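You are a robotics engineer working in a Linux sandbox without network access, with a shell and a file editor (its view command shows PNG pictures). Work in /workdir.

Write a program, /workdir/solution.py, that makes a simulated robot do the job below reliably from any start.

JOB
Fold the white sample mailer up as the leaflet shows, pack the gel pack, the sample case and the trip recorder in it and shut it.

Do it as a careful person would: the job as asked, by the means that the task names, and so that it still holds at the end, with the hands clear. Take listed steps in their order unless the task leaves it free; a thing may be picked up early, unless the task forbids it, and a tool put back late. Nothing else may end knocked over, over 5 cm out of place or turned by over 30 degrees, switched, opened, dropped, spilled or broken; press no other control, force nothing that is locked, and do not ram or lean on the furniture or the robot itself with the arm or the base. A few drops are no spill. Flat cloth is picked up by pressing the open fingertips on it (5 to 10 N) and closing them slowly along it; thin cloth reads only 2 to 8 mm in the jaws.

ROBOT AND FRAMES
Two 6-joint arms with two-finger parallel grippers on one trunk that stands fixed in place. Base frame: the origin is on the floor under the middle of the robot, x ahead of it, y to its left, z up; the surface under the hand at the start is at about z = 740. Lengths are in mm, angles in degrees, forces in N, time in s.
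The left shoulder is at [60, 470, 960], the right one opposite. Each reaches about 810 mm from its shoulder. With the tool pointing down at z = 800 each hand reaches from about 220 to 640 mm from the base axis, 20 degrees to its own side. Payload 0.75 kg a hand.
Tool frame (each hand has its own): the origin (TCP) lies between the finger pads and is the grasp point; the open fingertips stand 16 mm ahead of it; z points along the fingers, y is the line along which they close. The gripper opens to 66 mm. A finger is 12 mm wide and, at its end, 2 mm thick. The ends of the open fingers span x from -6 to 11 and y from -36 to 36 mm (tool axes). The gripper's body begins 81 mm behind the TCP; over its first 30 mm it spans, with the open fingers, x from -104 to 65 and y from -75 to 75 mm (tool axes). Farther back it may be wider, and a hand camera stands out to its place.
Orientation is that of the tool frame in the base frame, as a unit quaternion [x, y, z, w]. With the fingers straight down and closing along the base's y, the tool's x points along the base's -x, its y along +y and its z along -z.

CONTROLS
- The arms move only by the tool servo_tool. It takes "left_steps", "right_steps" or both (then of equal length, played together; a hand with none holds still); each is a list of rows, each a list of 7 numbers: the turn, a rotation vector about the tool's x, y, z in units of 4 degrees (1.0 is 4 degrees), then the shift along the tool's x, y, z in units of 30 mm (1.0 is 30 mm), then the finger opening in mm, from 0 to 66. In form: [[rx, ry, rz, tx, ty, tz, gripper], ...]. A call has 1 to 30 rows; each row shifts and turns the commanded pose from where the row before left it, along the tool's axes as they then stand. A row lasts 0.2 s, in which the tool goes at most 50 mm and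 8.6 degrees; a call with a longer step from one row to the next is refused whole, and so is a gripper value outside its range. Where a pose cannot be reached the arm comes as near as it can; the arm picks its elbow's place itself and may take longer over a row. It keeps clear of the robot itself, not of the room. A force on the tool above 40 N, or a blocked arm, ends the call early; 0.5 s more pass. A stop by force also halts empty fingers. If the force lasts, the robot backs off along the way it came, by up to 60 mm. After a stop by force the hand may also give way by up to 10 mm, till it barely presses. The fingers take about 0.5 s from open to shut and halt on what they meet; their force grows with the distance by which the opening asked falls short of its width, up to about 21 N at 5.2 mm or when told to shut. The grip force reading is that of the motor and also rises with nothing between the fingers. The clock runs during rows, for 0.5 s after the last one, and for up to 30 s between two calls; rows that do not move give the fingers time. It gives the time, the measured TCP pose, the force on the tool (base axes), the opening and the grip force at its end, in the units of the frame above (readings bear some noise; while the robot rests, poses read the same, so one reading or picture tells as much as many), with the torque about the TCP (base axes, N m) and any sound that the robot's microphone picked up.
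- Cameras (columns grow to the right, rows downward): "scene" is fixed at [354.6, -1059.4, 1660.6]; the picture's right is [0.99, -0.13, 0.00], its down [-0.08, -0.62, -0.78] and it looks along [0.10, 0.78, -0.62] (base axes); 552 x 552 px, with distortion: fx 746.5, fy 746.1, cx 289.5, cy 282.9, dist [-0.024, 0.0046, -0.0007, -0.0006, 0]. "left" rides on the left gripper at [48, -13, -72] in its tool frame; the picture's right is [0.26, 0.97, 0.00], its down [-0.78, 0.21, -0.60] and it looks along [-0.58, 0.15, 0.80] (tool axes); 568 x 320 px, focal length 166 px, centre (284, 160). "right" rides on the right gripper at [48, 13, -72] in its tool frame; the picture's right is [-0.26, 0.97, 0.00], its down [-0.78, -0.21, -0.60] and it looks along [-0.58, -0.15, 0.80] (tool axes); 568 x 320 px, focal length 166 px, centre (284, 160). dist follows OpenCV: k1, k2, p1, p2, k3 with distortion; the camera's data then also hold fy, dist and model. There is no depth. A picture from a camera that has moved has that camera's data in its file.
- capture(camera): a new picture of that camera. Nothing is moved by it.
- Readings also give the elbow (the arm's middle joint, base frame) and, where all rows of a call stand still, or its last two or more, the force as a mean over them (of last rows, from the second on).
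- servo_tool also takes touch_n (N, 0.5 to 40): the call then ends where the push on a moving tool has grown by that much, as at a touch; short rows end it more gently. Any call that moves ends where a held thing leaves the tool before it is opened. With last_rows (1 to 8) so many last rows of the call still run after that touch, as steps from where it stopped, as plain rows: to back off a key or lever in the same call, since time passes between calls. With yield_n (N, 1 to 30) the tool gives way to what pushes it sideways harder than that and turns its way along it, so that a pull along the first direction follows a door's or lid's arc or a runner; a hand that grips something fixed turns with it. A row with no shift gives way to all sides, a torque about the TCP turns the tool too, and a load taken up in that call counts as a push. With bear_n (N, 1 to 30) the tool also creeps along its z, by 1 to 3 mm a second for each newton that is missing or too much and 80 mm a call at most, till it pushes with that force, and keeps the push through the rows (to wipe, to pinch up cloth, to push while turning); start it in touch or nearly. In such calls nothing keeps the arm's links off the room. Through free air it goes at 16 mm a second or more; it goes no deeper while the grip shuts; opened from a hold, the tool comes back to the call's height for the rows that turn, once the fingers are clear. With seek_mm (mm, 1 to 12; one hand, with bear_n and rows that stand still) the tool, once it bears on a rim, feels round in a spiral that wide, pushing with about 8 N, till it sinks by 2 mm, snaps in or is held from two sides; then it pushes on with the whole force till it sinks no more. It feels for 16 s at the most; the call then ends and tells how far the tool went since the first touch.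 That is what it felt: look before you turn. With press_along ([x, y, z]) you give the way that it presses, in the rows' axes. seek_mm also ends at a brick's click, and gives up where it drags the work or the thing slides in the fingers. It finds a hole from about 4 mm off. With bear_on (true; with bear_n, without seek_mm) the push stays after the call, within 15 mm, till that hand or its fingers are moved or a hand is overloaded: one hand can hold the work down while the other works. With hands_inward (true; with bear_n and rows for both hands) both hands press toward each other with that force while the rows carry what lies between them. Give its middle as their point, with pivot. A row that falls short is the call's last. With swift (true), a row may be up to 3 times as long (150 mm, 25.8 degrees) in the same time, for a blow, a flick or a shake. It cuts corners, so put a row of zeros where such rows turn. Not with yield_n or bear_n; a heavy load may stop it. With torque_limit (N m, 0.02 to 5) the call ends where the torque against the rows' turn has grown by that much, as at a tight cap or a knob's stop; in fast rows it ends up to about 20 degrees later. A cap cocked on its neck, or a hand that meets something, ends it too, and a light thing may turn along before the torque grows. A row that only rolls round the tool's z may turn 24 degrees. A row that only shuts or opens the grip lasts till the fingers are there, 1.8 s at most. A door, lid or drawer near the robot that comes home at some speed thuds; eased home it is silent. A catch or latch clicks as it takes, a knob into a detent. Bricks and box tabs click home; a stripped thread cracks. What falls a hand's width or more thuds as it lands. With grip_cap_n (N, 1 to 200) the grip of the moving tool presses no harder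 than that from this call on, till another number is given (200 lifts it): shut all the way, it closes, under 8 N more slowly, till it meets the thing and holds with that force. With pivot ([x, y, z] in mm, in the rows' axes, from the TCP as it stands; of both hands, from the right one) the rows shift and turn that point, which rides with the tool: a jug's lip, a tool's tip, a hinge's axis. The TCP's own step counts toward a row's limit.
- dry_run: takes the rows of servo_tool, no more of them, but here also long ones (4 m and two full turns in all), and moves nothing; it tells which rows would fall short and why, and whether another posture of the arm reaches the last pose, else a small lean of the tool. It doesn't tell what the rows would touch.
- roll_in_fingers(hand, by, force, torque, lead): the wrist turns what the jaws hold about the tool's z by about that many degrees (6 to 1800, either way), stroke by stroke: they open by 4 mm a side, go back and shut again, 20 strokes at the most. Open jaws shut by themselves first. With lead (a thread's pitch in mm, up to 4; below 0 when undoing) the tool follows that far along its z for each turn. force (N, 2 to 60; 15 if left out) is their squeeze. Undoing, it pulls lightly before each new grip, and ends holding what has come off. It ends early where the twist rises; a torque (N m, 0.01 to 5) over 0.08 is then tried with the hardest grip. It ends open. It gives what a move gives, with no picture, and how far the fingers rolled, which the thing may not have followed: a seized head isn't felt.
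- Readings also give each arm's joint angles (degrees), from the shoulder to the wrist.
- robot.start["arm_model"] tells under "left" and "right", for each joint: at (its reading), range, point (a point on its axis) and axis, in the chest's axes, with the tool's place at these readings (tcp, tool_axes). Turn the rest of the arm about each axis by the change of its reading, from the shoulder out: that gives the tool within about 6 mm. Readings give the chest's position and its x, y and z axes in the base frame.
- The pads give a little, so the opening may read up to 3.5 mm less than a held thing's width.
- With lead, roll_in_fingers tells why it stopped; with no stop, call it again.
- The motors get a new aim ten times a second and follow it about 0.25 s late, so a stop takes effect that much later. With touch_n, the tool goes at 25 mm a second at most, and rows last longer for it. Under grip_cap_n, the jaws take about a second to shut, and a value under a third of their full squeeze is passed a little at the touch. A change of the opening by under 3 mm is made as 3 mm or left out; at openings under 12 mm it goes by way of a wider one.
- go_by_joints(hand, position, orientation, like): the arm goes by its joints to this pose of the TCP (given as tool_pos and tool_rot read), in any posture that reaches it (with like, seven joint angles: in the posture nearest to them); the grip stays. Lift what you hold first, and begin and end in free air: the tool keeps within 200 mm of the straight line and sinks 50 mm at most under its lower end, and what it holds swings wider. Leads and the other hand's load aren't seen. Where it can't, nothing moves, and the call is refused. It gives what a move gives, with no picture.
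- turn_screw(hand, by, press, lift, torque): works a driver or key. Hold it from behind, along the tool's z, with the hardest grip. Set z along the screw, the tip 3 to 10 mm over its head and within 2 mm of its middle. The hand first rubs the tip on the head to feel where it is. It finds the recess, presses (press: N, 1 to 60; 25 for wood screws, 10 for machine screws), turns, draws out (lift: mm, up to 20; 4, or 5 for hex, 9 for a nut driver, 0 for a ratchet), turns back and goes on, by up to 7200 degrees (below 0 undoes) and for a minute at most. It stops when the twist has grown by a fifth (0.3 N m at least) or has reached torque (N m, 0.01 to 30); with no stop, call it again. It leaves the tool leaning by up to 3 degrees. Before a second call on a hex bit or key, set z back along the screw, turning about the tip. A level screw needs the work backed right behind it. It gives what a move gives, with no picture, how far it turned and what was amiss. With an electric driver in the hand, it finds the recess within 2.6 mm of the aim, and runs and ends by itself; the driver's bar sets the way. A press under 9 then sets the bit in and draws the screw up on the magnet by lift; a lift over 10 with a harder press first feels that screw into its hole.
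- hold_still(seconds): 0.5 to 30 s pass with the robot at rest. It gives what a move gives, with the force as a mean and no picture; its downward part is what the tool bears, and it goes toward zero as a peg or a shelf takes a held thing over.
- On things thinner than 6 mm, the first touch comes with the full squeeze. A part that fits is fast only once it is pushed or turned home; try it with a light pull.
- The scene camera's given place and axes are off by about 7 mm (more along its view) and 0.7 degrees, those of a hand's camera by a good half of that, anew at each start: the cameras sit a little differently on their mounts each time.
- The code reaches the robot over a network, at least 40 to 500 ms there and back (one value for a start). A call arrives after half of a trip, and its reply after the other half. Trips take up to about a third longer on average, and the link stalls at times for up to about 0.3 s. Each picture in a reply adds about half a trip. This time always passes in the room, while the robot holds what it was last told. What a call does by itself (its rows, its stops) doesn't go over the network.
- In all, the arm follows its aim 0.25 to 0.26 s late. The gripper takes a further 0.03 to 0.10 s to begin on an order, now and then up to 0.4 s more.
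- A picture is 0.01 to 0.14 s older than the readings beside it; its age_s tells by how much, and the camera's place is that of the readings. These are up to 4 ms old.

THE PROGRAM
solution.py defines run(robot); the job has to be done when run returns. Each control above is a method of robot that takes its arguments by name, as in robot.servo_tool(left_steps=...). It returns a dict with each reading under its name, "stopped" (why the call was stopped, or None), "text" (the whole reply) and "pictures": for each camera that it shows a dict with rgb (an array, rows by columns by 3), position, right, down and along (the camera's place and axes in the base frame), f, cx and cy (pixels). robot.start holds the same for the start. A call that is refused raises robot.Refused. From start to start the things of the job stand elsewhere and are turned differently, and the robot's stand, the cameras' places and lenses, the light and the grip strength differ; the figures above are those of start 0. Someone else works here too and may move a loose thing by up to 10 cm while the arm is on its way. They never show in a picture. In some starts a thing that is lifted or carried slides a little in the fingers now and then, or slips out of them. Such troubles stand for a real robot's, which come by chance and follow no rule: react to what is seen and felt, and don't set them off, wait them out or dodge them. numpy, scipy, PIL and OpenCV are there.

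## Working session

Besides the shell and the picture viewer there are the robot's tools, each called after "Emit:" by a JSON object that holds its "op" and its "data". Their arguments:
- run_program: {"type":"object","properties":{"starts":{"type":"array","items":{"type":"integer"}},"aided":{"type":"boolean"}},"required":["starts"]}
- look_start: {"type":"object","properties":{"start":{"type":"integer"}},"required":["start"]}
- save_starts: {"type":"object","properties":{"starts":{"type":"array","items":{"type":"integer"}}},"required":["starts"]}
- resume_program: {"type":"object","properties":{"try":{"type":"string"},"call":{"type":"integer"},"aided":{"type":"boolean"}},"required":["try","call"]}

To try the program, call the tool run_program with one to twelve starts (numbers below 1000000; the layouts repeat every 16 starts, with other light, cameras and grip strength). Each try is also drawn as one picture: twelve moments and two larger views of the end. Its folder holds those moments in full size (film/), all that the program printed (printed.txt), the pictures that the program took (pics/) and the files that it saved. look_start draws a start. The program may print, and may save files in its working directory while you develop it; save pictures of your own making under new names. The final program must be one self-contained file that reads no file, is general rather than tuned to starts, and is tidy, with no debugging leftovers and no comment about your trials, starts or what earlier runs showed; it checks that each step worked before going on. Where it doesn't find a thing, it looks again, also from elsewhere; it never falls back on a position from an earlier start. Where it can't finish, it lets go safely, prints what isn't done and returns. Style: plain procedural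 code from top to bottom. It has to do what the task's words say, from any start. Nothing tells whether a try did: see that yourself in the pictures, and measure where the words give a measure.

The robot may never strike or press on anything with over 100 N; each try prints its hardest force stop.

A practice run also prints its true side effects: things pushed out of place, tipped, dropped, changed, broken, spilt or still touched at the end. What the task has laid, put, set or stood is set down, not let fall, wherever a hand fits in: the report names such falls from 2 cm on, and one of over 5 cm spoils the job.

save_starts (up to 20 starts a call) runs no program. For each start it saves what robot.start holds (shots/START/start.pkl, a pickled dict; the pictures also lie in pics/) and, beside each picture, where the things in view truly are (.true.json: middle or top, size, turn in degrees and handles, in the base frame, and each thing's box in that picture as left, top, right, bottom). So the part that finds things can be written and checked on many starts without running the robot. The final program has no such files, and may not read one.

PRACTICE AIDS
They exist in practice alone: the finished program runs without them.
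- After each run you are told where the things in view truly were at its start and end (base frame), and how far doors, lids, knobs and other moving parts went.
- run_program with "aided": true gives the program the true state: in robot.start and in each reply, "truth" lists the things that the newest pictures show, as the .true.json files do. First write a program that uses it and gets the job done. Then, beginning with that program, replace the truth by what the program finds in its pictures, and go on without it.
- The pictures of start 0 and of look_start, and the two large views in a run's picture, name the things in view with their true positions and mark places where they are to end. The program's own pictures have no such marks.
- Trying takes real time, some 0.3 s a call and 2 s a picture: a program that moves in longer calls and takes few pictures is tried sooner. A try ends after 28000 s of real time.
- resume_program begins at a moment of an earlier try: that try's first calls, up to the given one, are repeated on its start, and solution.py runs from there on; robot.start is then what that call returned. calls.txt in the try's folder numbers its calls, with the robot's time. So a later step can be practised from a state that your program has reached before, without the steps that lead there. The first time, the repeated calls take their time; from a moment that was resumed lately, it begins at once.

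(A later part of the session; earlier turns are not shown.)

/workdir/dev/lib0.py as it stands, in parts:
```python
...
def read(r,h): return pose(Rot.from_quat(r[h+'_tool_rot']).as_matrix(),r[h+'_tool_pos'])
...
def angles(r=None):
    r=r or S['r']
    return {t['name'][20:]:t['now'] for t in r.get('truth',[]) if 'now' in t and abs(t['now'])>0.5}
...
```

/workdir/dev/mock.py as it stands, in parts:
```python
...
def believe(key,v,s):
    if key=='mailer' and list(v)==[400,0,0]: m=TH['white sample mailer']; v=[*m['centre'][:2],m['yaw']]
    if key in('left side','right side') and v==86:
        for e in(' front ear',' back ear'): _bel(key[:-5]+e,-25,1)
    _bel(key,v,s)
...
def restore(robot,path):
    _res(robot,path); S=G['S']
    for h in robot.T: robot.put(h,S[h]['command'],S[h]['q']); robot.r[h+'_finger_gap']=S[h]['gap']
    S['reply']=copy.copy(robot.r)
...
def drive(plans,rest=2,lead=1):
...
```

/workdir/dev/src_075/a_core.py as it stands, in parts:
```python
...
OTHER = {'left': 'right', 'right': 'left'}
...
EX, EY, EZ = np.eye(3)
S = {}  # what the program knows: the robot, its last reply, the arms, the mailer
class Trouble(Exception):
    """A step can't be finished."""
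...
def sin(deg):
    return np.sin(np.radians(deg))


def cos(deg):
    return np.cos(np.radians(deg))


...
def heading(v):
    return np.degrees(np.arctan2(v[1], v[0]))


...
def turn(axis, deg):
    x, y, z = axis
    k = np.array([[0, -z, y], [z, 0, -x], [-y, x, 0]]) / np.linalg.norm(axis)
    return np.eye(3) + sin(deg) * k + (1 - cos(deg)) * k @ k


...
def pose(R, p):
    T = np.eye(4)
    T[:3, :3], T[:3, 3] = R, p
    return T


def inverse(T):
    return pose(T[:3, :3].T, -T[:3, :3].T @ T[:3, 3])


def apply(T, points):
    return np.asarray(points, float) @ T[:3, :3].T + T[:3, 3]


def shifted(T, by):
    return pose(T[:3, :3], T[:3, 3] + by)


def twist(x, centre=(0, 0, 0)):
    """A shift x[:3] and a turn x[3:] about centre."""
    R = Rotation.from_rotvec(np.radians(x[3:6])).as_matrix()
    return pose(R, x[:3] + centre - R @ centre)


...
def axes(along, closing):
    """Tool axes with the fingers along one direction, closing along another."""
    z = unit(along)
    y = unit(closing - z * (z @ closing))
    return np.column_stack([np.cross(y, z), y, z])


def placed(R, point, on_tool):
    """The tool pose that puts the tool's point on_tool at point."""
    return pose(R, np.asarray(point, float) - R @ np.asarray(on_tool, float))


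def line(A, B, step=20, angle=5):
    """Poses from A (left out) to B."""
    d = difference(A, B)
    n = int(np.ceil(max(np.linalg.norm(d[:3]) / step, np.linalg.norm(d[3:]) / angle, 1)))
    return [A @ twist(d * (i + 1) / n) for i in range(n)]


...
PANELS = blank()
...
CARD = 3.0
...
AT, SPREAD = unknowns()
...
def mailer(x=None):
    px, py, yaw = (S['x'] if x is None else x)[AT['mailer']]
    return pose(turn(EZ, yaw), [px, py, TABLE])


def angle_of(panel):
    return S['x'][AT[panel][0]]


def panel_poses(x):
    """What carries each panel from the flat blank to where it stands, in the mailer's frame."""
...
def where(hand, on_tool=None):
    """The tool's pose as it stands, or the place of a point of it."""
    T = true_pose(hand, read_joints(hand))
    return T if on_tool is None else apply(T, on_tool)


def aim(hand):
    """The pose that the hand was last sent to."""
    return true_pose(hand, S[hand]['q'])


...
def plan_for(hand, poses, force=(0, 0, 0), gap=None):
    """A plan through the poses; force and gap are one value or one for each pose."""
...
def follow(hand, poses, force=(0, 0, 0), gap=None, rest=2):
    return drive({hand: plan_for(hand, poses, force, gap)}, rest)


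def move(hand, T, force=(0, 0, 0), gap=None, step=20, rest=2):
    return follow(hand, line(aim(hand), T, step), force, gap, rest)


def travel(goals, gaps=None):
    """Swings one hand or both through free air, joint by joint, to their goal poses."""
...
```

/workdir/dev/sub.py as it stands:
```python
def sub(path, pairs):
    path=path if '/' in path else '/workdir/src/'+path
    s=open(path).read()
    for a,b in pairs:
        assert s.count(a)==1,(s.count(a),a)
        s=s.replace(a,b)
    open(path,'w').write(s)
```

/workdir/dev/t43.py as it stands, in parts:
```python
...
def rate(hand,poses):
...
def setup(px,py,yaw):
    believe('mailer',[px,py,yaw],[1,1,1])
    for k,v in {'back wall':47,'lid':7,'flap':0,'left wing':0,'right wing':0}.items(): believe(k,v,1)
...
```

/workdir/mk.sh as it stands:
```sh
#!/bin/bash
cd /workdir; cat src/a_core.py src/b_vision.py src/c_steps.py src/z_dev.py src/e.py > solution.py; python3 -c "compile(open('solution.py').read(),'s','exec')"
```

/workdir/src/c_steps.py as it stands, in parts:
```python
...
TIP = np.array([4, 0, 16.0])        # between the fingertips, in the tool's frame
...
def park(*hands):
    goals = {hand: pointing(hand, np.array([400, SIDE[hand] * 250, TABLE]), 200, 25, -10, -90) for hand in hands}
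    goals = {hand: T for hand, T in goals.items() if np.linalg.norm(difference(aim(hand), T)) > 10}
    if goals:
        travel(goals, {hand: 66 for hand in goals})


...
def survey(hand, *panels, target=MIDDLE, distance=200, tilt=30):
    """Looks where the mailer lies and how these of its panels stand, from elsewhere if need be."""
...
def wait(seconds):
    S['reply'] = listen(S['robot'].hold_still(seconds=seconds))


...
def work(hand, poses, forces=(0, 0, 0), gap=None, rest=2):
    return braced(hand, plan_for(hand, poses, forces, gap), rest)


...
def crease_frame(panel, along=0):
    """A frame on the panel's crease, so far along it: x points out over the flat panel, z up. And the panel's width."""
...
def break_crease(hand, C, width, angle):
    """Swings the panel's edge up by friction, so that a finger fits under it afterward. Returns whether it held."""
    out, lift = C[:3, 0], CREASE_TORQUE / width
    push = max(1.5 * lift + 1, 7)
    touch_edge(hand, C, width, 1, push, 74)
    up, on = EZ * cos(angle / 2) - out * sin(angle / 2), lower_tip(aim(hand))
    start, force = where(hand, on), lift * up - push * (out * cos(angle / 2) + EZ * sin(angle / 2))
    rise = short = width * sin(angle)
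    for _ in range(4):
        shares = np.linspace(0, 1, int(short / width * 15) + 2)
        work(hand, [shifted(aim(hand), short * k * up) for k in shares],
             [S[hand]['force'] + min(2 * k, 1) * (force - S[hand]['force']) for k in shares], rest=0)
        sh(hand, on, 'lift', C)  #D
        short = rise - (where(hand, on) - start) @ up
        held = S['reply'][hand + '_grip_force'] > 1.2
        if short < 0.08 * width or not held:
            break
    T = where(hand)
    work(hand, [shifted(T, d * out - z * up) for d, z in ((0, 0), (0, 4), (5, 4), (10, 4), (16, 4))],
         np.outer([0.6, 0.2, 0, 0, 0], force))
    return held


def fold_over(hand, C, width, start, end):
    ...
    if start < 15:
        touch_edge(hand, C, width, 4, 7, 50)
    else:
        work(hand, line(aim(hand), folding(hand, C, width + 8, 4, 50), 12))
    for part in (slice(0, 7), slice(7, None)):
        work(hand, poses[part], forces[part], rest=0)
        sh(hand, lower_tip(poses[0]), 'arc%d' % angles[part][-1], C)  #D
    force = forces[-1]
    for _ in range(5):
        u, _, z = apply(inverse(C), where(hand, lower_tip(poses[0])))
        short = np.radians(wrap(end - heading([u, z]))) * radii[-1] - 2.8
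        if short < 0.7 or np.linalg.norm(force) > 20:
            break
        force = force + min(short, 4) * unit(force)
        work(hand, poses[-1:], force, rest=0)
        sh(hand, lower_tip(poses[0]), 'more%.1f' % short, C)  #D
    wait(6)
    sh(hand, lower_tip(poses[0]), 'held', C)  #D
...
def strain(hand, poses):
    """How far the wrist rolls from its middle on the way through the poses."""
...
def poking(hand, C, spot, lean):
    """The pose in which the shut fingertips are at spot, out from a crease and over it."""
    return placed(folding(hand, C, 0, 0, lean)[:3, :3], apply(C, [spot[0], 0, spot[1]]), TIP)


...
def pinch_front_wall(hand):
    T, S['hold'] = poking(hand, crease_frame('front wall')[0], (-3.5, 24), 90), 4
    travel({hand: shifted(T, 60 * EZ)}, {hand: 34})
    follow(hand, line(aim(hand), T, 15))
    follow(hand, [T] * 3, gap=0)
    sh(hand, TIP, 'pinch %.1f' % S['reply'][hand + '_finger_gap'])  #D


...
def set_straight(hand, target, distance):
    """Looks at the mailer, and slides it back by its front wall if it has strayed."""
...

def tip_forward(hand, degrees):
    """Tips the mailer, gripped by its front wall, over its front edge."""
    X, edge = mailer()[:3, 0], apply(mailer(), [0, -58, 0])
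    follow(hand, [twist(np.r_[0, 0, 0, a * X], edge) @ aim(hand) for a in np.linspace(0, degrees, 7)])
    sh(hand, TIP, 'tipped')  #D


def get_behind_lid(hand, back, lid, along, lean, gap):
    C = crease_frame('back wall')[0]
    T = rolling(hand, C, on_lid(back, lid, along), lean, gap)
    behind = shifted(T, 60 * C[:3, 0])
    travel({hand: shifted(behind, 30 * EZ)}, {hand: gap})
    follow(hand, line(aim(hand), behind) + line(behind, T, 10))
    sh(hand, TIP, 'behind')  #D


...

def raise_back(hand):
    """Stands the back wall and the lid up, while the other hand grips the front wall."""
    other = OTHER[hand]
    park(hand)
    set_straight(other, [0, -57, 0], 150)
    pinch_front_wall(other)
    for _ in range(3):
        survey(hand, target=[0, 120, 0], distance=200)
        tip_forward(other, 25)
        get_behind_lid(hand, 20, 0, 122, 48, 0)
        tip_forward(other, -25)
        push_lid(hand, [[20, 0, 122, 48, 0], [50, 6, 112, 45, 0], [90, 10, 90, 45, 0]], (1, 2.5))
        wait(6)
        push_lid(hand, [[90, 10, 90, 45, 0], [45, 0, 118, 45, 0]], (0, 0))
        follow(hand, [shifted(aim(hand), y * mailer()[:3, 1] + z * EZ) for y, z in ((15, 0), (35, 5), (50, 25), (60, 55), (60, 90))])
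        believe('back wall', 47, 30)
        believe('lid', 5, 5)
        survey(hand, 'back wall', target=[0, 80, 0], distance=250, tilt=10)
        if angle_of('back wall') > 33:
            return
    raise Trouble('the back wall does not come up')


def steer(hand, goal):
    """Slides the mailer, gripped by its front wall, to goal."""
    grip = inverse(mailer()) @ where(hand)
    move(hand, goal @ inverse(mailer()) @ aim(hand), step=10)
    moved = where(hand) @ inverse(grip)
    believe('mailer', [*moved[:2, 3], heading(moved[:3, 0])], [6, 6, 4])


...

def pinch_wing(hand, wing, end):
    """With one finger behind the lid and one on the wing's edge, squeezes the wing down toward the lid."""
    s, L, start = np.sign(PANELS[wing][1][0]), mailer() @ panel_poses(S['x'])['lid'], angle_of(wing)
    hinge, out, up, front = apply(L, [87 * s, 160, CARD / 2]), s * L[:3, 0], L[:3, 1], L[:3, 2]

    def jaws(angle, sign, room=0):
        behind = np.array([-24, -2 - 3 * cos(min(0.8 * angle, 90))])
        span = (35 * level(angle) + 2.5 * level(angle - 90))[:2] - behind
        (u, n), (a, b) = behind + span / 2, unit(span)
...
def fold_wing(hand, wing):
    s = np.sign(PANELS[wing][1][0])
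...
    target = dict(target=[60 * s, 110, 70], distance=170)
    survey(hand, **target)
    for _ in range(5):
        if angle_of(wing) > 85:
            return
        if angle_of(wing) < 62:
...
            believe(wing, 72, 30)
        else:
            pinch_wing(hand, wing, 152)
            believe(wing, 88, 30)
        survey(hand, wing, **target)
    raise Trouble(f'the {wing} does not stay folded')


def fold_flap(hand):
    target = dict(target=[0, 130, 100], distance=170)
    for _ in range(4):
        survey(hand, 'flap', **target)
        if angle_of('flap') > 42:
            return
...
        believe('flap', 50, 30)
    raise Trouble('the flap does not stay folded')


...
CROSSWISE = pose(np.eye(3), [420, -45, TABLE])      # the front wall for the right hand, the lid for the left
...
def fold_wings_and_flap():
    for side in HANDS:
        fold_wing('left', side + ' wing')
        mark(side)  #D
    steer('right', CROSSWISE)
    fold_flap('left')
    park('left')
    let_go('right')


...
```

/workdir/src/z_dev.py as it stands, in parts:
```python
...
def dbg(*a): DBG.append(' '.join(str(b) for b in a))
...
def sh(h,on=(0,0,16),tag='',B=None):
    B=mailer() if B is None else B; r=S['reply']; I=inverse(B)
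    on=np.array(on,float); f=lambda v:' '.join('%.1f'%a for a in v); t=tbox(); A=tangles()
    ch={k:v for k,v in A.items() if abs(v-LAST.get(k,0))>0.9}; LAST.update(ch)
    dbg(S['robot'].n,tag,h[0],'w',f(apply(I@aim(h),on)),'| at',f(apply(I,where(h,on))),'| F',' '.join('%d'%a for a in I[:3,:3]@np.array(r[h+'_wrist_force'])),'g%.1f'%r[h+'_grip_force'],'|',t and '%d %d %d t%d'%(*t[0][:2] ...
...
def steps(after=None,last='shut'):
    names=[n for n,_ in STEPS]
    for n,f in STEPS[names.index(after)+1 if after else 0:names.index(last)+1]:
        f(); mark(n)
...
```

```bash
cd /workdir && sed -n '/MARK rolled/,$p' runs/075_start100/dbg.txt | cut -c1-200 | head -60
```

```text
MARK rolled 287 t=755
290 survey r err -2.6 4.4 -0.1 top 89/93 inner 89/85
293 pinch 8.6 r w -0.0 -53.1 25.5 | at 1.3 -52.7 26.5 | F -3 -3 0 g27.7 | 427 -50 0 t0 inner=87.0
295 survey l err -2.8 4.6 -0.0 top 89/93
296 tipped r w 1.0 -64.7 25.0 | at 1.7 -64.4 25.2 | F -3 -3 0 g28.0 | 426 -56 0 t25 
298 behind l w -0.0 213.2 54.9 | at -1.1 213.0 54.0 | F 4 -1 0 g21.4 | 426 -55 0 t25 
299 tipped r w 1.0 -53.5 25.5 | at 2.8 -54.3 26.4 | F -1 -3 0 g27.3 | 427 -51 0 t2 front=90.6 flap=2.5 lid=11.1
300 lid 90 10 l w -0.0 44.1 132.9 | at -3.3 43.0 129.6 | F -8 9 1 g22.3 | 427 -51 0 t1 lid=91.2
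302 lid 45 0 l w -0.0 172.9 112.9 | at -0.4 172.1 111.6 | F 5 -3 0 g21.7 | 427 -50 0 t0 front=89.4 flap=1.5 lid=51.0
305 survey l back wall err -3.2 3.8 -0.4 top 89/93 back 50/9 lid 4/51
MARK open 305 t=803
308 survey l err -5.2 1.7 -0.5 top 89/93 back 50/9 lid 4/51
bend left wing [999, np.float64(138.19015029378804)]
311 gripped 0.0 l w -111.0 122.7 88.5 | at -112.4 124.9 88.3 | F -4 2 0 g21.9 | 425 -49 -29 t0 back=9.2 wL=2.0
312 bend l w -107.9 113.1 95.4 | at -108.7 112.6 93.8 | F -9 2 2 g22.0 | 425 -49 -29 t0 
313 bend l w -99.3 106.0 100.5 | at -100.3 108.0 98.9 | F -10 3 1 g21.9 | 425 -49 -29 t0 
314 bend l w -87.6 103.2 102.5 | at -88.9 104.2 101.0 | F -12 2 0 g21.6 | 425 -49 -29 t0 
315 bend l w -75.7 105.5 100.8 | at -76.0 105.8 98.4 | F -16 4 0 g21.6 | 425 -49 -29 t0 
316 bend l w -70.6 108.5 98.7 | at -71.2 109.9 96.8 | F -19 3 0 g21.9 | 425 -49 -29 t0 
318 bent l w -70.6 108.5 98.7 | at -70.3 109.3 97.2 | F -2 0 0 g21.6 | 425 -48 -29 t0 
320 off l w -101.7 117.2 175.3 | at -103.4 117.2 171.6 | F 0 0 -2 g0.1 | 425 -48 -29 t0 
322 locate left None False [(0.66, 320)] err -5.5 2.1 0.1 top 89/93 back 50/7 lid 4/50 wL 72/1
322 locate left (110, 32) False [(0.66, 320), (0.3, 392), (0.67, 320), (0.27, 367), (0.37, 342)] err -5.5 2.1 0.1 top 89/93 back 50/7 lid 4/50 wL 72/1
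322 locate left (180, 180) False [(0.66, 320), (0.3, 392), (0.67, 320), (0.27, 367), (0.29, 268)] err -5.5 2.1 0.1 top 89/93 back 50/7 lid 4/50 wL 72/1
324 survey l left wing err -5.3 1.9 -0.0 top 89/93 back 50/7 lid 3/50 wL 47/1
bend left wing [np.float64(123.32470888306457), np.float64(137.94551738769155)]
327 gripped 0.0 l w -103.2 108.3 98.9 | at -104.5 109.7 97.9 | F -1 1 0 g22.2 | 425 -48 -29 t0 back=7.2
328 bend l w -92.8 103.8 102.2 | at -93.7 104.8 101.1 | F -12 3 0 g21.7 | 425 -48 -29 t0 
329 bend l w -81.0 103.8 102.1 | at -81.6 104.7 101.1 | F -15 4 0 g21.7 | 425 -48 -29 t0 
330 bend l w -70.6 108.5 98.8 | at -70.8 110.1 97.5 | F -20 3 0 g22.0 | 425 -48 -29 t0 
332 bent l w -70.6 108.5 98.8 | at -70.3 109.1 98.3 | F 2 0 1 g21.8 | 425 -48 -29 t0 
334 off l w -101.7 117.4 175.4 | at -102.5 118.8 171.9 | F 0 0 -1 g0.0 | 425 -48 -29 t0 
336 locate left None False [(0.66, 320)] err -5.2 1.6 -0.1 top 89/93 back 50/7 lid 3/50 wL 72/1
336 locate left (110, 32) False [(0.67, 320), (0.28, 377), (0.66, 320), (0.37, 349), (0.31, 357)] err -5.2 1.6 -0.1 top 89/93 back 50/7 lid 3/50 wL 72/1
336 locate left (180, 180) False [(0.67, 320), (0.3, 275), (0.28, 377), (0.66, 320), (0.37, 349)] err -5.2 1.6 -0.1 top 89/93 back 50/7 lid 3/50 wL 72/1
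338 survey l left wing err -5.5 2.0 -0.2 top 89/93 back 50/7 lid 3/50 wL 47/1
bend left wing [np.float64(123.17907174202759), np.float64(137.7517054795861)]
341 gripped 0.0 l w -103.1 108.3 99.0 | at -102.3 109.8 99.0 | F -3 1 -1 g22.5 | 424 -48 -29 t0 
342 bend l w -92.7 103.8 102.2 | at -93.6 104.3 101.2 | F -11 2 0 g21.3 | 424 -48 -29 t0 
343 bend l w -80.9 103.9 102.1 | at -81.3 104.3 101.6 | F -15 4 0 g21.5 | 424 -48 -29 t0 
344 bend l w -70.6 108.5 98.8 | at -70.2 109.3 97.0 | F -19 3 0 g21.5 | 424 -48 -29 t0 
346 bent l w -70.6 108.5 98.8 | at -69.5 108.9 95.7 | F 10 -1 0 g22.4 | 424 -48 -29 t0 
348 off l w -101.7 117.5 175.4 | at -100.8 117.2 172.0 | F 3 -1 -1 g0.1 | 424 -48 -29 t0 
350 locate left None False [(0.67, 321)] err -5.5 2.0 -0.2 top 89/93 back 50/7 lid 3/50 wL 72/1
350 locate left (110, 32) False [(0.67, 321), (0.36, 339), (0.67, 320), (0.3, 390), (0.28, 364)] err -5.5 2.0 -0.2 top 89/93 back 50/7 lid 3/50 wL 72/1
350 locate left (180, 180) False [(0.67, 321), (0.36, 339), (0.67, 320), (0.29, 264), (0.3, 390)] err -5.5 2.0 -0.2 top 89/93 back 50/7 lid 3/50 wL 72/1
352 survey l left wing err -5.4 1.7 -0.1 top 89/93 back 50/7 lid 3/50 wL 14/1
bend left wing [999, np.float64(137.8606306614405)]
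355 gripped 0.0 l w -110.2 117.8 92.1 | at -112.0 118.0 91.4 | F -4 0 0 g22.5 | 424 -48 -29 t0 
356 bend l w -104.2 109.1 98.3 | at -104.8 111.2 97.5 | F -10 2 0 g21.4 | 424 -48 -29 t0 
357 bend l w -93.7 104.0 102.0 | at -93.5 106.2 101.1 | F -11 3 0 g21.6 | 424 -48 -29 t0 
358 bend l w -81.4 103.8 102.2 | at -81.6 104.9 100.4 | F -13 3 0 g22.2 | 424 -48 -29 t0 
359 bend l w -70.6 108.5 98.8 | at -70.9 109.4 96.4 | F -20 2 0 g21.6 | 424 -48 -29 t0 
361 bent l w -70.6 108.5 98.8 | at -69.1 109.1 96.7 | F 4 -1 0 g21.6 | 424 -48 -29 t0 
363 off l w -101.7 117.5 175.3 | at -102.8 115.9 171.3 | F 1 0 -3 g0.1 | 424 -48 -29 t0 
365 locate left None False [(0.69, 323)] err -5.1 1.6 -0.2 top 89/93 back 50/7 lid 3/50 wL 72/1
365 locate left (110, 32) False [(0.69, 323), (0.68, 323), (0.29, 394), (0.29, 364), (0.35, 344)] err -5.1 1.6 -0.2 top 89/93 back 50/7 lid 3/50 wL 72/1
365 locate left (180, 180) False [(0.69, 323), (0.68, 323), (0.29, 394), (0.29, 364), (0.29, 270)] err -5.1 1.6 -0.2 top 89/93 back 50/7 lid 3/50 wL 72/1
367 survey l left wing err -5.6 1.8 -0.4 top 89/93 back 50/7 lid 3/50 wL 47/1
bend left wing [np.float64(123.47504296906747), np.float64(137.70325953106277)]
```

```bash
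cd /workdir && python3 - <<'EOF'
exec(open('dev/sub.py').read())
s=open('src/c_steps.py').read()
a=s.index('def tip_forward('); b=s.index('def get_behind_lid(')
s=s[:a]+s[b:]
a=s.index('def raise_back('); b=s.index('def pinch_wing(')
s=s[:a]+'''def steer(hand, yaw):
    """Turns the mailer, gripped by its front wall, on its place."""
    grip = inverse(mailer()) @ where(hand)
    move(hand, pose(turn(EZ, yaw), CROSSWISE[:3, 3]) @ inverse(mailer()) @ aim(hand), step=10)
    moved = where(hand) @ inverse(grip)
    believe('mailer', [*moved[:2, 3], heading(moved[:3, 0])], [6, 6, 4])


def bent(angles):
    """The estimate, with some creases at other angles."""
    x = S['x'].copy()
    for panel, angle in angles.items():
        x[AT[panel]] = angle
    return x


def sweep(panel, grip, start, end):
    """The poses of a hand that grips a panel while its creases go from some angles to others."""
    start, end = bent(start), bent(end)
    states = np.linspace(start, end, int(np.abs(end - start).max() / 7.5) + 2)
    return [mailer() @ panel_poses(x)[panel] @ grip for x in states]


def grip_on(hand, panel, spot, way, far):
    """The grip at spot with the fingers along way, both as on the flat blank, that lets the wrist follow to the angles far."""
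    grips = [placed(axes(way, sign * EZ), [*spot, CARD / 2], TIP) for sign in (1, -1)]
    dbg('bend', panel, [strain(hand, sweep(panel, G, {}, far)) for G in grips])  #D
    return min(grips, key=lambda G: strain(hand, sweep(panel, G, {}, far)))


def take_hold(hand, T):
    travel({hand: shifted(T, -60 * T[:3, 2])}, {hand: 36})
    work(hand, line(aim(hand), T, 12))
    work(hand, [T], gap=0)
    sh(hand, TIP, 'gripped %.1f' % S['reply'][hand + '_finger_gap'])  #D


def bend(hand, panel, grip, start, far, rest, newtons=0):
    """Leads the gripped panel to the angles far, holds it there, and lets go of it at the angles rest."""
    there, back = sweep(panel, grip, start, far), sweep(panel, grip, far, rest)
    forces = [newtons * grip[2, 1] * T[:3, 1] for T in there]
    for i in range(1, len(there), 4):  #D
        work(hand, there[i:i + 4], forces[i:i + 4], rest=0)  #D
        sh(hand, TIP, 'bend')  #D
    work(hand, there[-1:], forces[-1:])
    wait(6)
    sh(hand, TIP, 'bent')  #D
    work(hand, back)
    work(hand, [shifted(back[-1], -d * back[-1][:3, 2]) for d in (0, 0, 0, 10, 30, 50, 75)], gap=20)
    sh(hand, TIP, 'off')  #D


def wing_grip(hand, wing, far):
    s = np.sign(PANELS[wing][1][0])
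    return grip_on(hand, wing, (111 * s, 166), [-s * sin(26), -cos(26), 0], far)


def tipped(degrees):
    """What tips the mailer forward over its front edge."""
    return twist(np.r_[0, 0, 0, degrees * mailer()[:3, 0]], apply(mailer(), [0, -58, 0]))


def raise_back(hand):
    """The other hand tips the mailer by its front wall, so that this one can take the lid by a wing and stand it up."""
    other, wing, far = OTHER[hand], 'left wing', {'back wall': 90, 'lid': 12}
    park(hand)
    set_straight(other, [0, -57, 0], 150)
    pinch_front_wall(other)
    steer(other, -29)
    for _ in range(3):
        survey(hand, target=[-30, 100, 0], distance=200)
        held, start, grip = aim(other), angle_of('back wall'), wing_grip(hand, wing, far)
        tilts = np.linspace(0, max(35 - start, 0), 9)
        holds = [tipped(a) @ held for a in tilts]
        grips = [tipped(a) @ sweep(wing, grip, {}, {'back wall': start + tilts[-1] - a})[-1] for a in tilts]
        follow(other, holds)
        sh(other, TIP, 'tipped')  #D
        take_hold(hand, grips[-1])
        drive({other: plan_for(other, holds[::-1]), hand: plan_for(hand, grips[::-1], 2.5 * grip[2, 1] * grips[0][:3, 1])})
        sh(hand, TIP, 'untipped')  #D
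        bend(hand, wing, grip, {'back wall': start + tilts[-1]}, far, {'back wall': 47, 'lid': 5}, 2.5)
        believe('back wall', 47, 30)
        believe('lid', 5, 5)
        survey(hand, 'back wall', target=[0, 80, 0], distance=250, tilt=10)
        if angle_of('back wall') > 33:
            return
    raise Trouble('the back wall does not come up')


'''+s[b:]
open('src/c_steps.py','w').write(s)
sub('c_steps.py',[("steer(OTHER[hand], pose(turn(EZ, 27 * s - 2), CROSSWISE[:3, 3]))","steer(OTHER[hand], 27 * s - 2)"),
("""            bend(hand, wing, (111 * s, 166), [-s * sin(26), -cos(26), 0], {wing: 133}, {wing: 75})
""","""            grip = wing_grip(hand, wing, {wing: 133})
            take_hold(hand, sweep(wing, grip, {}, {})[0])
            bend(hand, wing, grip, {}, {wing: 133}, {wing: 75})
"""),
("""        bend(hand, 'flap', (0, 212), -EY, {'flap': 95, 'back wall': 18}, {'flap': 50, 'back wall': 35})
""","""        far = {'flap': 95, 'back wall': 18}
        grip = grip_on(hand, 'flap', (0, 212), -EY, far)
        take_hold(hand, sweep('flap', grip, {}, {})[0])
        bend(hand, 'flap', grip, {}, far, {'flap': 50, 'back wall': 35})
"""),("steer('right', CROSSWISE)","steer('right', 0)"),("    for _ in range(5):\n        if angle_of(wing) > 85","    for _ in range(4):\n        if angle_of(wing) > 85")])
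EOF
cat > src/e.py <<'EOF'
def main(robot):
    restore(robot,'/workdir/runs/075_start100/mark_rolled.pkl')
    steps('rolled','flap')
EOF
./mk.sh; python3 dev/mock.py 4; cat /tmp/mock/dbg.txt | grep -E "^bend|TROUBLE|EXC"
```

```text
Trouble: the right hand does not reach [ 387. -112.  778.].
   !! call 305 travel<free_hands<attempt hands 276 low 142 leaflet 659 platform 153 body-card 107 fingers-card 28
   !! call 310 travel<park<free_hands hands 484 low 151 leaflet 654 platform 85 body-card 174 fingers-card 130
Trouble: the right hand does not reach [ 387. -112.  778.].
   !! call 335 travel<free_hands<attempt hands 276 low 142 leaflet 659 platform 153 body-card 107 fingers-card 28
   !! call 337 put<free_hands<attempt hands 496 low 83 leaflet 686 platform 242 body-card 175 fingers-card 222
   !! call 340 travel<park<free_hands hands 484 low 151 leaflet 654 platform 85 body-card 174 fingers-card 130
Trouble: the right hand does not reach [ 387. -112.  778.].
   !! call 365 travel<free_hands<attempt hands 276 low 142 leaflet 659 platform 153 body-card 107 fingers-card 28
   !! call 370 travel<park<free_hands hands 484 low 151 leaflet 654 platform 85 body-card 174 fingers-card 130
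EXC Trouble('the right hand does not reach [ 387. -112.  778.]') [('steps', 2124), ('<lambda>', 2118), ('attempt', 1964), ('raise_back', 1546), ('follow', 388), ('plan_for', 382)]

time 190 calls 75
bend left wing [999, np.float64(75.2467732821016)]
TROUBLE the right hand does not reach [ 387. -112.  778.]
bend left wing [999, np.float64(75.24677554928319)]
TROUBLE the right hand does not reach [ 387. -112.  778.]
bend left wing [999, np.float64(75.24677554928317)]
TROUBLE the right hand does not reach [ 387. -112.  778.]
EXC Trouble('the right hand does not reach [ 387. -112.  778.]') [('steps', 2124), ('<lambda>', 2118), ('attempt', 1964), ('raise_back', 1546), ('follow', 388), ('plan_for', 382)]
```

```bash
cd /workdir && cat > dev/t46.py <<'EOF'
src=open('/workdir/dev/t43.py').read().split("if __name__")[0]; exec(src)
for yaw in (-15,-8,0,8):
  for tilt in (22,30):
    setup(420,-45,yaw); believe('back wall',0,1); believe('lid',0,1)
    H=poking('right', crease_frame('front wall')[0], (-3.5, 24), 90)
    print('== yaw',yaw,'tilt',tilt,'right %d %s'%rate('right',[tipped(a)@H for a in np.linspace(0,tilt,4)]))
    for tau in (5,15,26):
        out=[]
        for sign in (1,-1):
            G=placed(axes([sin(tau),-cos(tau),0],sign*EZ),[-111,166,1.5],TIP)
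            P=[tipped(tilt)@sweep('left wing',G,{},{})[0]]+sweep('left wing',G,{'back wall':tilt},{'back wall':90,'lid':12})
            out.append(rate('left',[shifted(P[0],-60*P[0][:3,2])]+P))
        print('  tau',tau,' | '.join('%3d %s'%o for o in out if o[0]>-8))
EOF
python3 dev/t46.py
```

```text
== yaw -15 tilt 22 right 19 sh44 fr0..24 p29..59 r35..61 plat146 low78
  tau 5  24 sh43 fr-11..93 p38..81 r-68..50 plat66 low3
  tau 15  13 sh40 fr-20..108 p23..70 r-79..57 plat55 low1
  tau 26  -2 sh39 fr-31..128 p7..64 r-92..68 plat47 low-2
== yaw -15 tilt 30 right 13 sh44 fr0..48 p23..59 r10..61 plat142 low62
  tau 5  24 sh43 fr-11..89 p38..81 r-60..50 plat66 low32
  tau 15  13 sh38 fr-20..106 p23..70 r-74..57 plat55 low29
  tau 26  -2 sh34 fr-31..128 p7..61 r-90..68 plat47 low23
== yaw -8 tilt 22 right 22 sh45 fr0..27 p33..60 r26..54 plat159 low78
  tau 5  20 sh46 fr-10..107 p30..85 r-75..57 plat64 low3
  tau 15   6 sh42 fr-19..124 p16..76 r-87..63 plat51 low1
  tau 26 
== yaw -8 tilt 30 right 18 sh45 fr0..47 p28..60 r4..54 plat157 low62
  tau 5  20 sh46 fr-10..103 p30..85 r-67..57 plat64 low32
  tau 15   6 sh42 fr-19..123 p16..76 r-81..63 plat51 low29
  tau 26 
== yaw 0 tilt 22 right 21 sh46 fr0..28 p39..61 r17..45 plat177 low78
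  tau 5  11 sh50 fr-9..125 p21..90 r-83..65 plat51 low3
  tau 15  -2 sh46 fr-18..144 p7..83 r-93..73 plat28 low1
  tau 26 
== yaw 0 tilt 30 right 21 sh46 fr0..44 p35..61 r0..45 plat177 low62
  tau 5  11 sh50 fr-9..122 p21..90 r-75..65 plat57 low32
  tau 15  -2 sh46 fr-18..144 p7..83 r-89..73 plat40 low29
  tau 26 
== yaw 8 tilt 22 right 20 sh47 fr0..27 p44..62 r9..37 plat185 low78
  tau 5   2 sh57 fr-8..145 p12..97 r-88..74 plat23 low3
  tau 15 
  tau 26  -5 sh50 fr-170..-27 p18..85 r-96..79 plat-64 low-4
== yaw 8 tilt 30 right 20 sh47 fr0..41 p42..62 r-4..37 plat185 low62
  tau 5   2 sh57 fr-8..144 p12..97 r-83..74 plat25 low32
  tau 15 
  tau 26  -1 sh50 fr-166..-27 p18..85 r-96..73 plat-48 low22
```

```bash
cd /workdir && python3 - <<'EOF'
exec(open('dev/sub.py').read())
sub('c_steps.py',[("    steer(other, -29)\n","    steer(other, -12)\n"),
("held, start, grip = aim(other), angle_of('back wall'), wing_grip(hand, wing, far)","held, start, grip = aim(other), angle_of('back wall'), grip_on(hand, wing, (-108, 166), [sin(8), -cos(8), 0], far)"),
("""        tilts = np.linspace(0, max(35 - start, 0), 9)
        holds = [tipped(a) @ held for a in tilts]
        grips = [tipped(a) @ sweep(wing, grip, {}, {'back wall': start + tilts[-1] - a})[-1] for a in tilts]
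""","""        tilts, backs = np.linspace(0, max(28 - start, 0), 9), np.linspace(max(start, 45), start, 9)
        holds = [tipped(a) @ held for a in tilts]
        grips = [tipped(a) @ sweep(wing, grip, {}, {'back wall': b})[-1] for a, b in zip(tilts, backs)]
"""),("{'back wall': start + tilts[-1]}, far","{'back wall': backs[0]}, far")])
EOF
./mk.sh; python3 dev/mock.py 4; cat /tmp/mock/dbg.txt | grep -E "^bend|TROUBLE|EXC"
```

```text
   !! call 303 bend<raise_back<attempt hands 10 low 103 leaflet 471 platform 63 body-card 58 fingers-card 1
   !! call 304 bend<raise_back<attempt hands 10 low 103 leaflet 471 platform 63 body-card 58 fingers-card 1
   !! call 306 bend<raise_back<attempt hands 10 low 103 leaflet 471 platform 63 body-card 58 fingers-card 1
   !! call 320 bend<fold_wing<fold_wings_and_flap hands 66 low 103 leaflet 456 platform 152 body-card 5 fingers-card 1
   !! call 327 travel<pinch_wing<fold_wing hands 147 low 103 leaflet 450 platform 118 body-card 80 fingers-card 14
   !! call 352 bend<fold_wing<fold_wings_and_flap hands 49 low 103 leaflet 501 platform 134 body-card 4 fingers-card 1
   !! call 383 bend<fold_flap<fold_wings_and_flap hands 43 low 103 leaflet 480 platform 176 body-card 9 fingers-card 1
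   !! call 386 bend<fold_flap<fold_wings_and_flap hands 43 low 103 leaflet 480 platform 176 body-card 9 fingers-card 1
open:309 left:341 right:373 flap:392
time 173 calls 88
bend left wing [999, np.float64(82.13085171965308)]
bend left wing [999, np.float64(135.80255501595073)]
bend right wing [999, np.float64(37.62826699368078)]
bend flap [999, np.float64(52.4163636341723)]
```

```bash
cd /workdir && python3 - <<'EOF'
exec(open('dev/sub.py').read())
sub('c_steps.py',[("T, S['hold'] = poking(hand, crease_frame('front wall')[0], (-3.5, 24), 90), 4","T, S['hold'] = poking(hand, crease_frame('front wall', 20)[0], (-3.5, 24), 90), 4")])
EOF
./mk.sh; python3 dev/mock.py 4; cat /tmp/mock/dbg.txt | grep -E "^bend|TROUBLE|EXC"
```

```text
   !! call 303 bend<raise_back<attempt hands 10 low 103 leaflet 491 platform 63 body-card 58 fingers-card 1
   !! call 304 bend<raise_back<attempt hands 10 low 103 leaflet 491 platform 63 body-card 58 fingers-card 1
   !! call 306 bend<raise_back<attempt hands 10 low 103 leaflet 491 platform 63 body-card 58 fingers-card 1
   !! call 320 bend<fold_wing<fold_wings_and_flap hands 67 low 103 leaflet 468 platform 170 body-card 5 fingers-card 1
   !! call 327 travel<pinch_wing<fold_wing hands 160 low 103 leaflet 468 platform 118 body-card 80 fingers-card 14
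   !! call 352 bend<fold_wing<fold_wings_and_flap hands 49 low 103 leaflet 519 platform 134 body-card 4 fingers-card 1
   !! call 383 bend<fold_flap<fold_wings_and_flap hands 43 low 103 leaflet 500 platform 176 body-card 9 fingers-card 1
   !! call 386 bend<fold_flap<fold_wings_and_flap hands 43 low 103 leaflet 500 platform 176 body-card 9 fingers-card 1
open:309 left:341 right:373 flap:392
time 173 calls 88
bend left wing [999, np.float64(82.13085421300848)]
bend left wing [999, np.float64(135.80257887946075)]
bend right wing [999, np.float64(37.62832159138033)]
bend flap [999, np.float64(52.417722190419745)]
```

Emit:
{"op": "resume_program", "data": {"try": "075_start100", "call": 287, "aided": true}}

```text
start 100: the program ran to its end; ended at 994 s after 110 calls; force stops 0; side effects: none; picture: runs/076_start100/film.png
truly, at the start (base frame, mm): white sample mailer middle [412.0, 45.0, 741.0], turned -176.0 degrees; gel pack middle [509.0, 309.0, 751.0], turned -161.0 degrees; white sample mailer inside top [413.0, 44.0, 743.0], turned -176.0 degrees; sample case middle [687.0, -293.0, 752.0], turned 123.0 degrees; trip recorder middle [435.0, -330.0, 749.0], turned 149.0 degrees; white sample mailer right front ear middle [295.0, 118.0, 741.0], turned to -0.0 degrees (shut 90.0, open 0.0); white sample mailer front wall middle [407.0, 124.0, 741.0], turned to -0.0 degrees (shut 90.0, open 0.0); white sample mailer wall top middle [406.0, 148.0, 741.0], turned to -0.0 degrees (shut 90.0, open 0.0); white sample mailer inner wall middle [404.0, 173.0, 741.0], turned to 0.0 degrees (shut 90.0, open 0.0); white sample mailer right side middle [300.0, 38.0, 741.0], turned to 0.0 degrees (shut 90.0, open 0.0); white sample mailer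 right back ear middle [305.0, -39.0, 741.0], turned to 0.0 degrees (shut 90.0, open 0.0); white sample mailer right lid wing middle [320.0, -115.0, 741.0], turned to 0.0 degrees (shut 90.0, open 0.0); white sample mailer back wall middle [418.0, -33.0, 741.0], turned to -0.0 degrees (shut 90.0, open 0.0); white sample mailer left front ear middle [520.0, 133.0, 741.0], turned to -0.0 degrees (shut 90.0, open 0.0); white sample mailer lid flap middle [427.0, -174.0, 741.0], turned to 0.0 degrees (shut 90.0, open 0.0); white sample mailer lid middle [422.0, -105.0, 741.0], turned to -0.0 degrees (shut 90.0, open 0.0)
truly, at the end (base frame, mm): white sample mailer middle [425.0, -53.0, 741.0], turned -1.0 degrees; gel pack middle [483.0, 438.0, 751.0], turned -179.0 degrees; white sample mailer inside top [426.0, -51.0, 743.0], turned -1.0 degrees; sample case middle [576.0, -447.0, 752.0], turned 180.0 degrees; trip recorder middle [479.0, -449.0, 749.0], turned -180.0 degrees; white sample mailer wall top middle [424.0, -106.0, 784.0], turned to 91.7 degrees (shut 90.0, open 0.0); white sample mailer front wall middle [424.0, -110.0, 763.0], turned to 89.3 degrees (shut 90.0, open 0.0); white sample mailer inner wall middle [424.0, -103.0, 763.0], turned to 87.3 degrees (shut 90.0, open 0.0); white sample mailer right side middle [517.0, -55.0, 763.0], turned to 89.5 degrees (shut 90.0, open 0.0); white sample mailer right back ear middle [494.0, 0.0, 763.0], turned to 86.1 degrees (shut 90.0, open 0.0); white sample mailer left side middle [334.0, -51.0, 763.0], turned to 89.5 degrees (shut 90.0, open 0.0); white sample mailer back wall middle [427.0, 21.0, 754.0], turned to 34.7 degrees (shut 90.0, open 0.0); white sample mailer left back ear middle [359.0, 3.0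, 763.0], turned to 86.2 degrees (shut 90.0, open 0.0); white sample mailer right lid wing middle [514.0, 73.0, 810.0], turned to 94.4 degrees (shut 90.0, open 0.0); white sample mailer lid middle [428.0, 81.0, 796.0], turned to 0.3 degrees (shut 90.0, open 0.0); white sample mailer lid flap middle [429.0, 124.0, 842.0], turned to 53.3 degrees (shut 90.0, open 0.0)
truly, parts that move: white sample mailer right front ear turns from 90 (shut) to 0 (open) degrees: -0 at the start, -0 to 107.8 on the way, 89.6 at the end; white sample mailer front wall turns from 90 (shut) to 0 (open) degrees: -0 at the start, -0 to 92.1 on the way, 89.3 at the end; white sample mailer wall top turns from 90 (shut) to 0 (open) degrees: -0 at the start, -0.3 to 98.2 on the way, 91.7 at the end; white sample mailer inner wall turns from 90 (shut) to 0 (open) degrees: 0 at the start, 0 to 111 on the way, 87.3 at the end; white sample mailer right side turns from 90 (shut) to 0 (open) degrees: 0 at the start, 0 to 90.4 on the way, 89.5 at the end; white sample mailer right back ear turns from 90 (shut) to 0 (open) degrees: 0 at the start, 0 to 87.7 on the way, 86.1 at the end; white sample mailer right lid wing turns from 90 (shut) to 0 (open) degrees: 0 at the start, -0.2 to 158.6 on the way, 94.4 at the end; white sample mailer back wall turns from 90 (shut) to 0 (open) degrees: -0 at the start, -0.4 to 90.6 on the way, 34.7 at the end
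331 STOP stopped in row 2 (left hand): the held thing left the tool; the commanded pose is now the  pinch_wing<fold_wing<fold_wings_and_flap
336 STOP stopped in row 2 (left hand): the held thing left the tool; the commanded pose is now the  pinch_wing<fold_wing<fold_wings_and_flap
363 STOP stopped in row 2 (left hand): the held thing left the tool; the commanded pose is now the  pinch_wing<fold_wing<fold_wings_and_flap
365 STOP stopped in row 2 (left hand): the held thing left the tool; the commanded pose is now the  pinch_wing<fold_wing<fold_wings_and_flap
370 STOP stopped in row 2 (left hand): the held thing left the tool; the commanded pose is now the  pinch_wing<fold_wing<fold_wings_and_flap
open:309 left:343 right:378 flap:397
```

```bash
cd /workdir && cat runs/076_start100/dbg.txt | cut -c1-170 | grep -v STOP
```

```text
290 survey r err -2.6 4.4 -0.1 top 89/93 inner 89/85
293 pinch 8.6 r w 20.0 -53.1 25.5 | at 20.5 -52.1 26.3 | F 2 0 0 g28.5 | 427 -50 0 t0 feR=89.6 front=89.4 top=93.9 inner=86.8 sR=89.9 beR=82.4 feL=89.6 sL=89.9 beL=82.6
296 survey l err -4.5 3.1 -0.2 top 89/93 inner 89/86
bend left wing [999, np.float64(82.61362812495517)]
297 tipped r w 19.7 -67.0 24.1 | at 21.7 -65.1 24.5 | F 0 -1 0 g27.9 | 422 -54 -11 t28 
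300 gripped 2.0 l w -108.0 139.1 106.5 | at -107.9 138.5 106.3 | F 0 0 0 g28.0 | 422 -55 -11 t28 
301 untipped l w -108.0 134.0 78.9 | at -107.1 134.4 79.9 | F 1 2 0 g28.5 | 425 -51 -10 t3 front=90.5 beR=83.6 lid=11.4 beL=83.7
302 bend l w -108.0 85.1 106.9 | at -107.4 84.5 106.2 | F -7 8 1 g28.4 | 424 -50 -10 t0 front=89.4 beR=87.7 back=66.0 lid=10.4 beL=87.7
303 bend l w -108.0 42.8 109.5 | at -107.3 40.7 110.6 | F -7 11 3 g27.9 | 422 -49 -10 t0 back=88.8 lid=12.1 wL=-1.0 beL=89.5
305 bent l w -108.0 42.8 109.5 | at -108.3 39.5 110.4 | F 0 1 1 g27.7 | 421 -48 -10 t0 back=90.6 lid=11.0
307 off l w -118.4 172.5 143.8 | at -119.5 171.6 144.0 | F -1 0 -2 g0.0 | 422 -48 -11 t0 beR=86.2 back=47.0 lid=3.1 beL=86.2
309 survey l back wall err -3.6 3.1 -0.0 top 89/93 beR 82/86 lid 3/0 beL 83/86
MARK open 309 t=807
312 survey l err -5.1 1.6 -0.5 top 89/93 beR 82/86 beL 83/86
bend left wing [999, np.float64(132.706805681865)]
315 gripped 2.0 l w -111.0 130.2 82.4 | at -111.3 130.7 82.8 | F 0 1 0 g27.8 | 425 -50 -29 t0 lid=0.6
316 bend l w -107.9 121.3 90.3 | at -107.4 122.6 89.9 | F -3 1 -4 g27.7 | 425 -50 -30 t0 lid=2.9 wL=28.6
317 bend l w -99.3 114.7 96.0 | at -99.3 115.9 95.9 | F -12 2 1 g28.3 | 425 -50 -30 t0 lid=1.9 wL=58.0
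318 bend l w -87.6 112.1 98.3 | at -87.6 113.7 98.3 | F -13 2 0 g28.1 | 425 -50 -30 t0 wL=87.4
319 bend l w -75.7 114.3 96.4 | at -75.1 116.4 96.4 | F -17 3 1 g28.0 | 425 -50 -30 t0 back=45.8 wL=117.8
320 bend l w -70.6 117.0 94.0 | at -69.4 118.8 94.1 | F -18 2 2 g27.8 | 425 -50 -30 t0 wL=132.5
322 bent l w -70.6 117.0 94.0 | at -69.3 118.8 94.1 | F 4 0 0 g27.8 | 425 -51 -30 t0 
324 off l w -101.7 133.3 169.4 | at -101.8 134.4 165.4 | F 7 0 -2 g0.1 | 425 -51 -30 t0 back=43.3 lid=5.0 wL=75.4
326 survey l left wing err -5.1 2.4 0.5 top 89/93 beR 82/86 back 46/43 wL 65/75 beL 83/86
328 astride l w -80.9 113.8 88.8 | at -79.6 113.6 88.6 | F 0 0 0 g0.2 | 429 -54 -32 t0 back=48.6 lid=0.7
329 squeeze 50.8/51.9 l w -78.8 113.2 89.3 | at -78.3 113.4 86.5 | F 12 1 -7 g0.6 | 429 -54 -31 t0 
330 squeeze 47.9/47.9 l w -74.5 112.5 89.9 | at -73.8 112.4 88.2 | F 11 0 -7 g0.4 | 429 -54 -31 t0 wL=77.0
332 squeeze 41.2/43.1 l w -70.1 112.5 89.9 | at -69.8 114.3 87.5 | F 13 0 -6 g22.6 | 428 -53 -32 t0 back=47.5 lid=1.8 wL=93.4
333 squeeze 38.6/37.8 l w -65.9 113.4 89.2 | at -67.0 114.1 87.4 | F 8 0 0 g11.6 | 428 -53 -32 t0 wL=102.3
334 squeeze 34.0/32.5 l w -62.0 115.1 87.6 | at -63.0 115.1 86.5 | F 0 0 0 g7.2 | 428 -53 -32 t0 wL=114.8
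335 squeeze 29.0/27.0 l w -58.7 117.6 85.4 | at -58.6 116.9 84.7 | F 3 1 0 g11.0 | 428 -53 -32 t0 back=46.4 wL=128.9
337 squeeze 20.5/21.4 l w -56.3 120.8 82.7 | at -57.1 121.0 82.9 | F -5 0 -4 g1.4 | 429 -53 -32 t0 back=48.5 wL=157.8
339 squeezed 20.5 l w -56.3 120.8 82.7 | at -56.9 119.9 83.3 | F 0 0 0 g1.5 | 429 -53 -32 t0 
341 off l w -96.0 170.3 131.7 | at -96.6 170.9 131.1 | F 0 0 -1 g0.1 | 429 -53 -32 t0 back=47.0 lid=0.6 wL=93.9
343 survey l left wing err -5.9 1.7 -0.3 top 89/93 beR 82/86 beL 83/86
MARK left 343 t=877
346 survey l err -1.6 5.2 -0.2 top 89/93 beR 82/86 beL 83/86
bend right wing [999, np.float64(31.121330761777674)]
349 gripped 2.0 l w 111.0 130.2 82.4 | at 109.5 129.9 82.3 | F 1 -1 0 g28.3 | 417 -51 27 t0 
350 bend l w 107.9 121.3 90.2 | at 107.3 120.9 90.8 | F -3 4 -4 g28.1 | 417 -51 27 t0 wR=27.5 back=48.1
351 bend l w 99.3 114.7 96.0 | at 101.0 115.6 93.9 | F 1 0 -3 g28.2 | 418 -51 26 t0 wR=56.8 back=45.8 lid=2.7
352 bend l w 87.6 112.2 98.2 | at 88.5 112.6 96.8 | F 7 -16 -2 g28.6 | 418 -51 27 t0 wR=86.9
353 bend l w 75.6 114.3 96.3 | at 76.7 115.0 94.9 | F 4 -13 -1 g28.3 | 417 -51 27 t0 wR=116.9
354 bend l w 70.6 117.0 94.0 | at 71.9 117.6 92.5 | F 2 -12 -2 g27.9 | 417 -51 27 t0 wR=131.3
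356 bent l w 70.6 117.0 94.0 | at 71.6 117.7 93.0 | F 0 -1 -2 g27.5 | 417 -51 27 t0 
358 off l w 101.7 133.4 169.3 | at 102.1 134.5 165.4 | F 0 0 -2 g0.0 | 417 -51 27 t0 top=93.0 wR=74.8 back=46.7 lid=1.6
360 survey l right wing err -1.8 4.7 0.0 top 89/93 beR 82/86 beL 83/86
362 astride l w 78.0 113.1 89.5 | at 78.1 113.9 90.0 | F 0 1 -1 g0.0 | 417 -51 27 t0 
364 squeeze 48.8/49.2 l w 75.9 112.7 89.8 | at 73.4 112.5 91.7 | F -3 4 1 g2.9 | 418 -52 28 t1 wR=90.0 back=49.2 lid=-0.2
366 squeeze 45.2/44.9 l w 71.7 112.5 89.9 | at 72.5 112.5 92.5 | F -4 6 2 g1.0 | 418 -52 28 t0 wR=96.5
367 squeeze 39.6/39.9 l w 67.5 113.0 89.5 | at 71.0 112.6 91.9 | F -1 5 0 g0.3 | 418 -52 28 t0 wR=111.3 back=51.3
368 squeeze 35.0/34.8 l w 63.5 114.4 88.3 | at 68.2 114.8 90.5 | F -2 5 0 g1.1 | 418 -53 28 t0 wR=116.7 back=49.0
369 squeeze 30.0/29.5 l w 60.1 116.5 86.4 | at 64.9 117.8 88.4 | F 0 3 0 g0.8 | 417 -53 28 t0 wR=128.4 back=47.5
371 squeeze 22.8/24.1 l w 57.3 119.2 84.0 | at 61.2 121.2 84.4 | F 0 1 -4 g0.6 | 416 -54 29 t0 wR=148.7
372 squeeze 20.1/21.4 l w 56.3 120.8 82.6 | at 60.4 122.3 82.9 | F 0 1 -5 g1.3 | 416 -54 28 t0 wR=158.6
374 squeezed 20.1 l w 56.3 120.8 82.6 | at 60.6 121.5 83.7 | F 2 -1 0 g1.5 | 416 -54 28 t0 back=48.5
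376 off l w 96.0 170.4 131.6 | at 95.7 170.6 131.6 | F 0 -2 -1 g0.1 | 417 -53 28 t0 wR=94.4 back=46.6
378 survey l right wing err -0.5 7.0 0.3 top 89/93 beR 82/86 wR 99/94 beL 83/86
MARK right 378 t=952
381 survey l flap err -2.7 4.8 -0.1 top 89/93 beR 82/86 wR 99/94 beL 83/86
bend flap [999, np.float64(51.13578076870273)]
384 gripped 2.0 l w -0.0 161.0 116.5 | at -0.2 160.3 116.3 | F 0 0 0 g28.1 | 425 -52 -1 t0 back=47.8 flap=-1.5
385 bend l w -0.0 173.2 102.6 | at 0.7 172.3 102.9 | F -10 6 2 g28.2 | 425 -53 -1 t0 flap=25.1 lid=2.0
386 bend l w -0.0 182.3 85.4 | at 1.4 181.1 87.0 | F -10 9 1 g28.1 | 425 -53 -1 t0 flap=54.9
387 bend l w -0.0 188.6 65.3 | at 1.3 187.8 65.7 | F -11 12 2 g27.4 | 425 -53 -1 t0 back=21.8 flap=86.5 lid=0.8
388 bend l w -0.0 189.8 59.8 | at 1.5 189.0 60.7 | F -11 13 2 g27.7 | 425 -53 -1 t0 back=20.0 flap=94.0
390 bent l w -0.0 189.8 59.8 | at 1.8 188.7 61.0 | F -5 4 0 g27.9 | 425 -53 -1 t0 
392 off l w -0.0 176.4 173.7 | at -2.0 177.5 167.4 | F -4 2 -3 g0.0 | 425 -53 -1 t0 back=34.7 flap=53.3
394 survey l flap err -3.6 4.4 -0.2 top 89/93 beR 82/86 wR 99/94 back 45/34 flap 115/53 lid 2/0 beL 83/86
MARK flap 397 t=994
```

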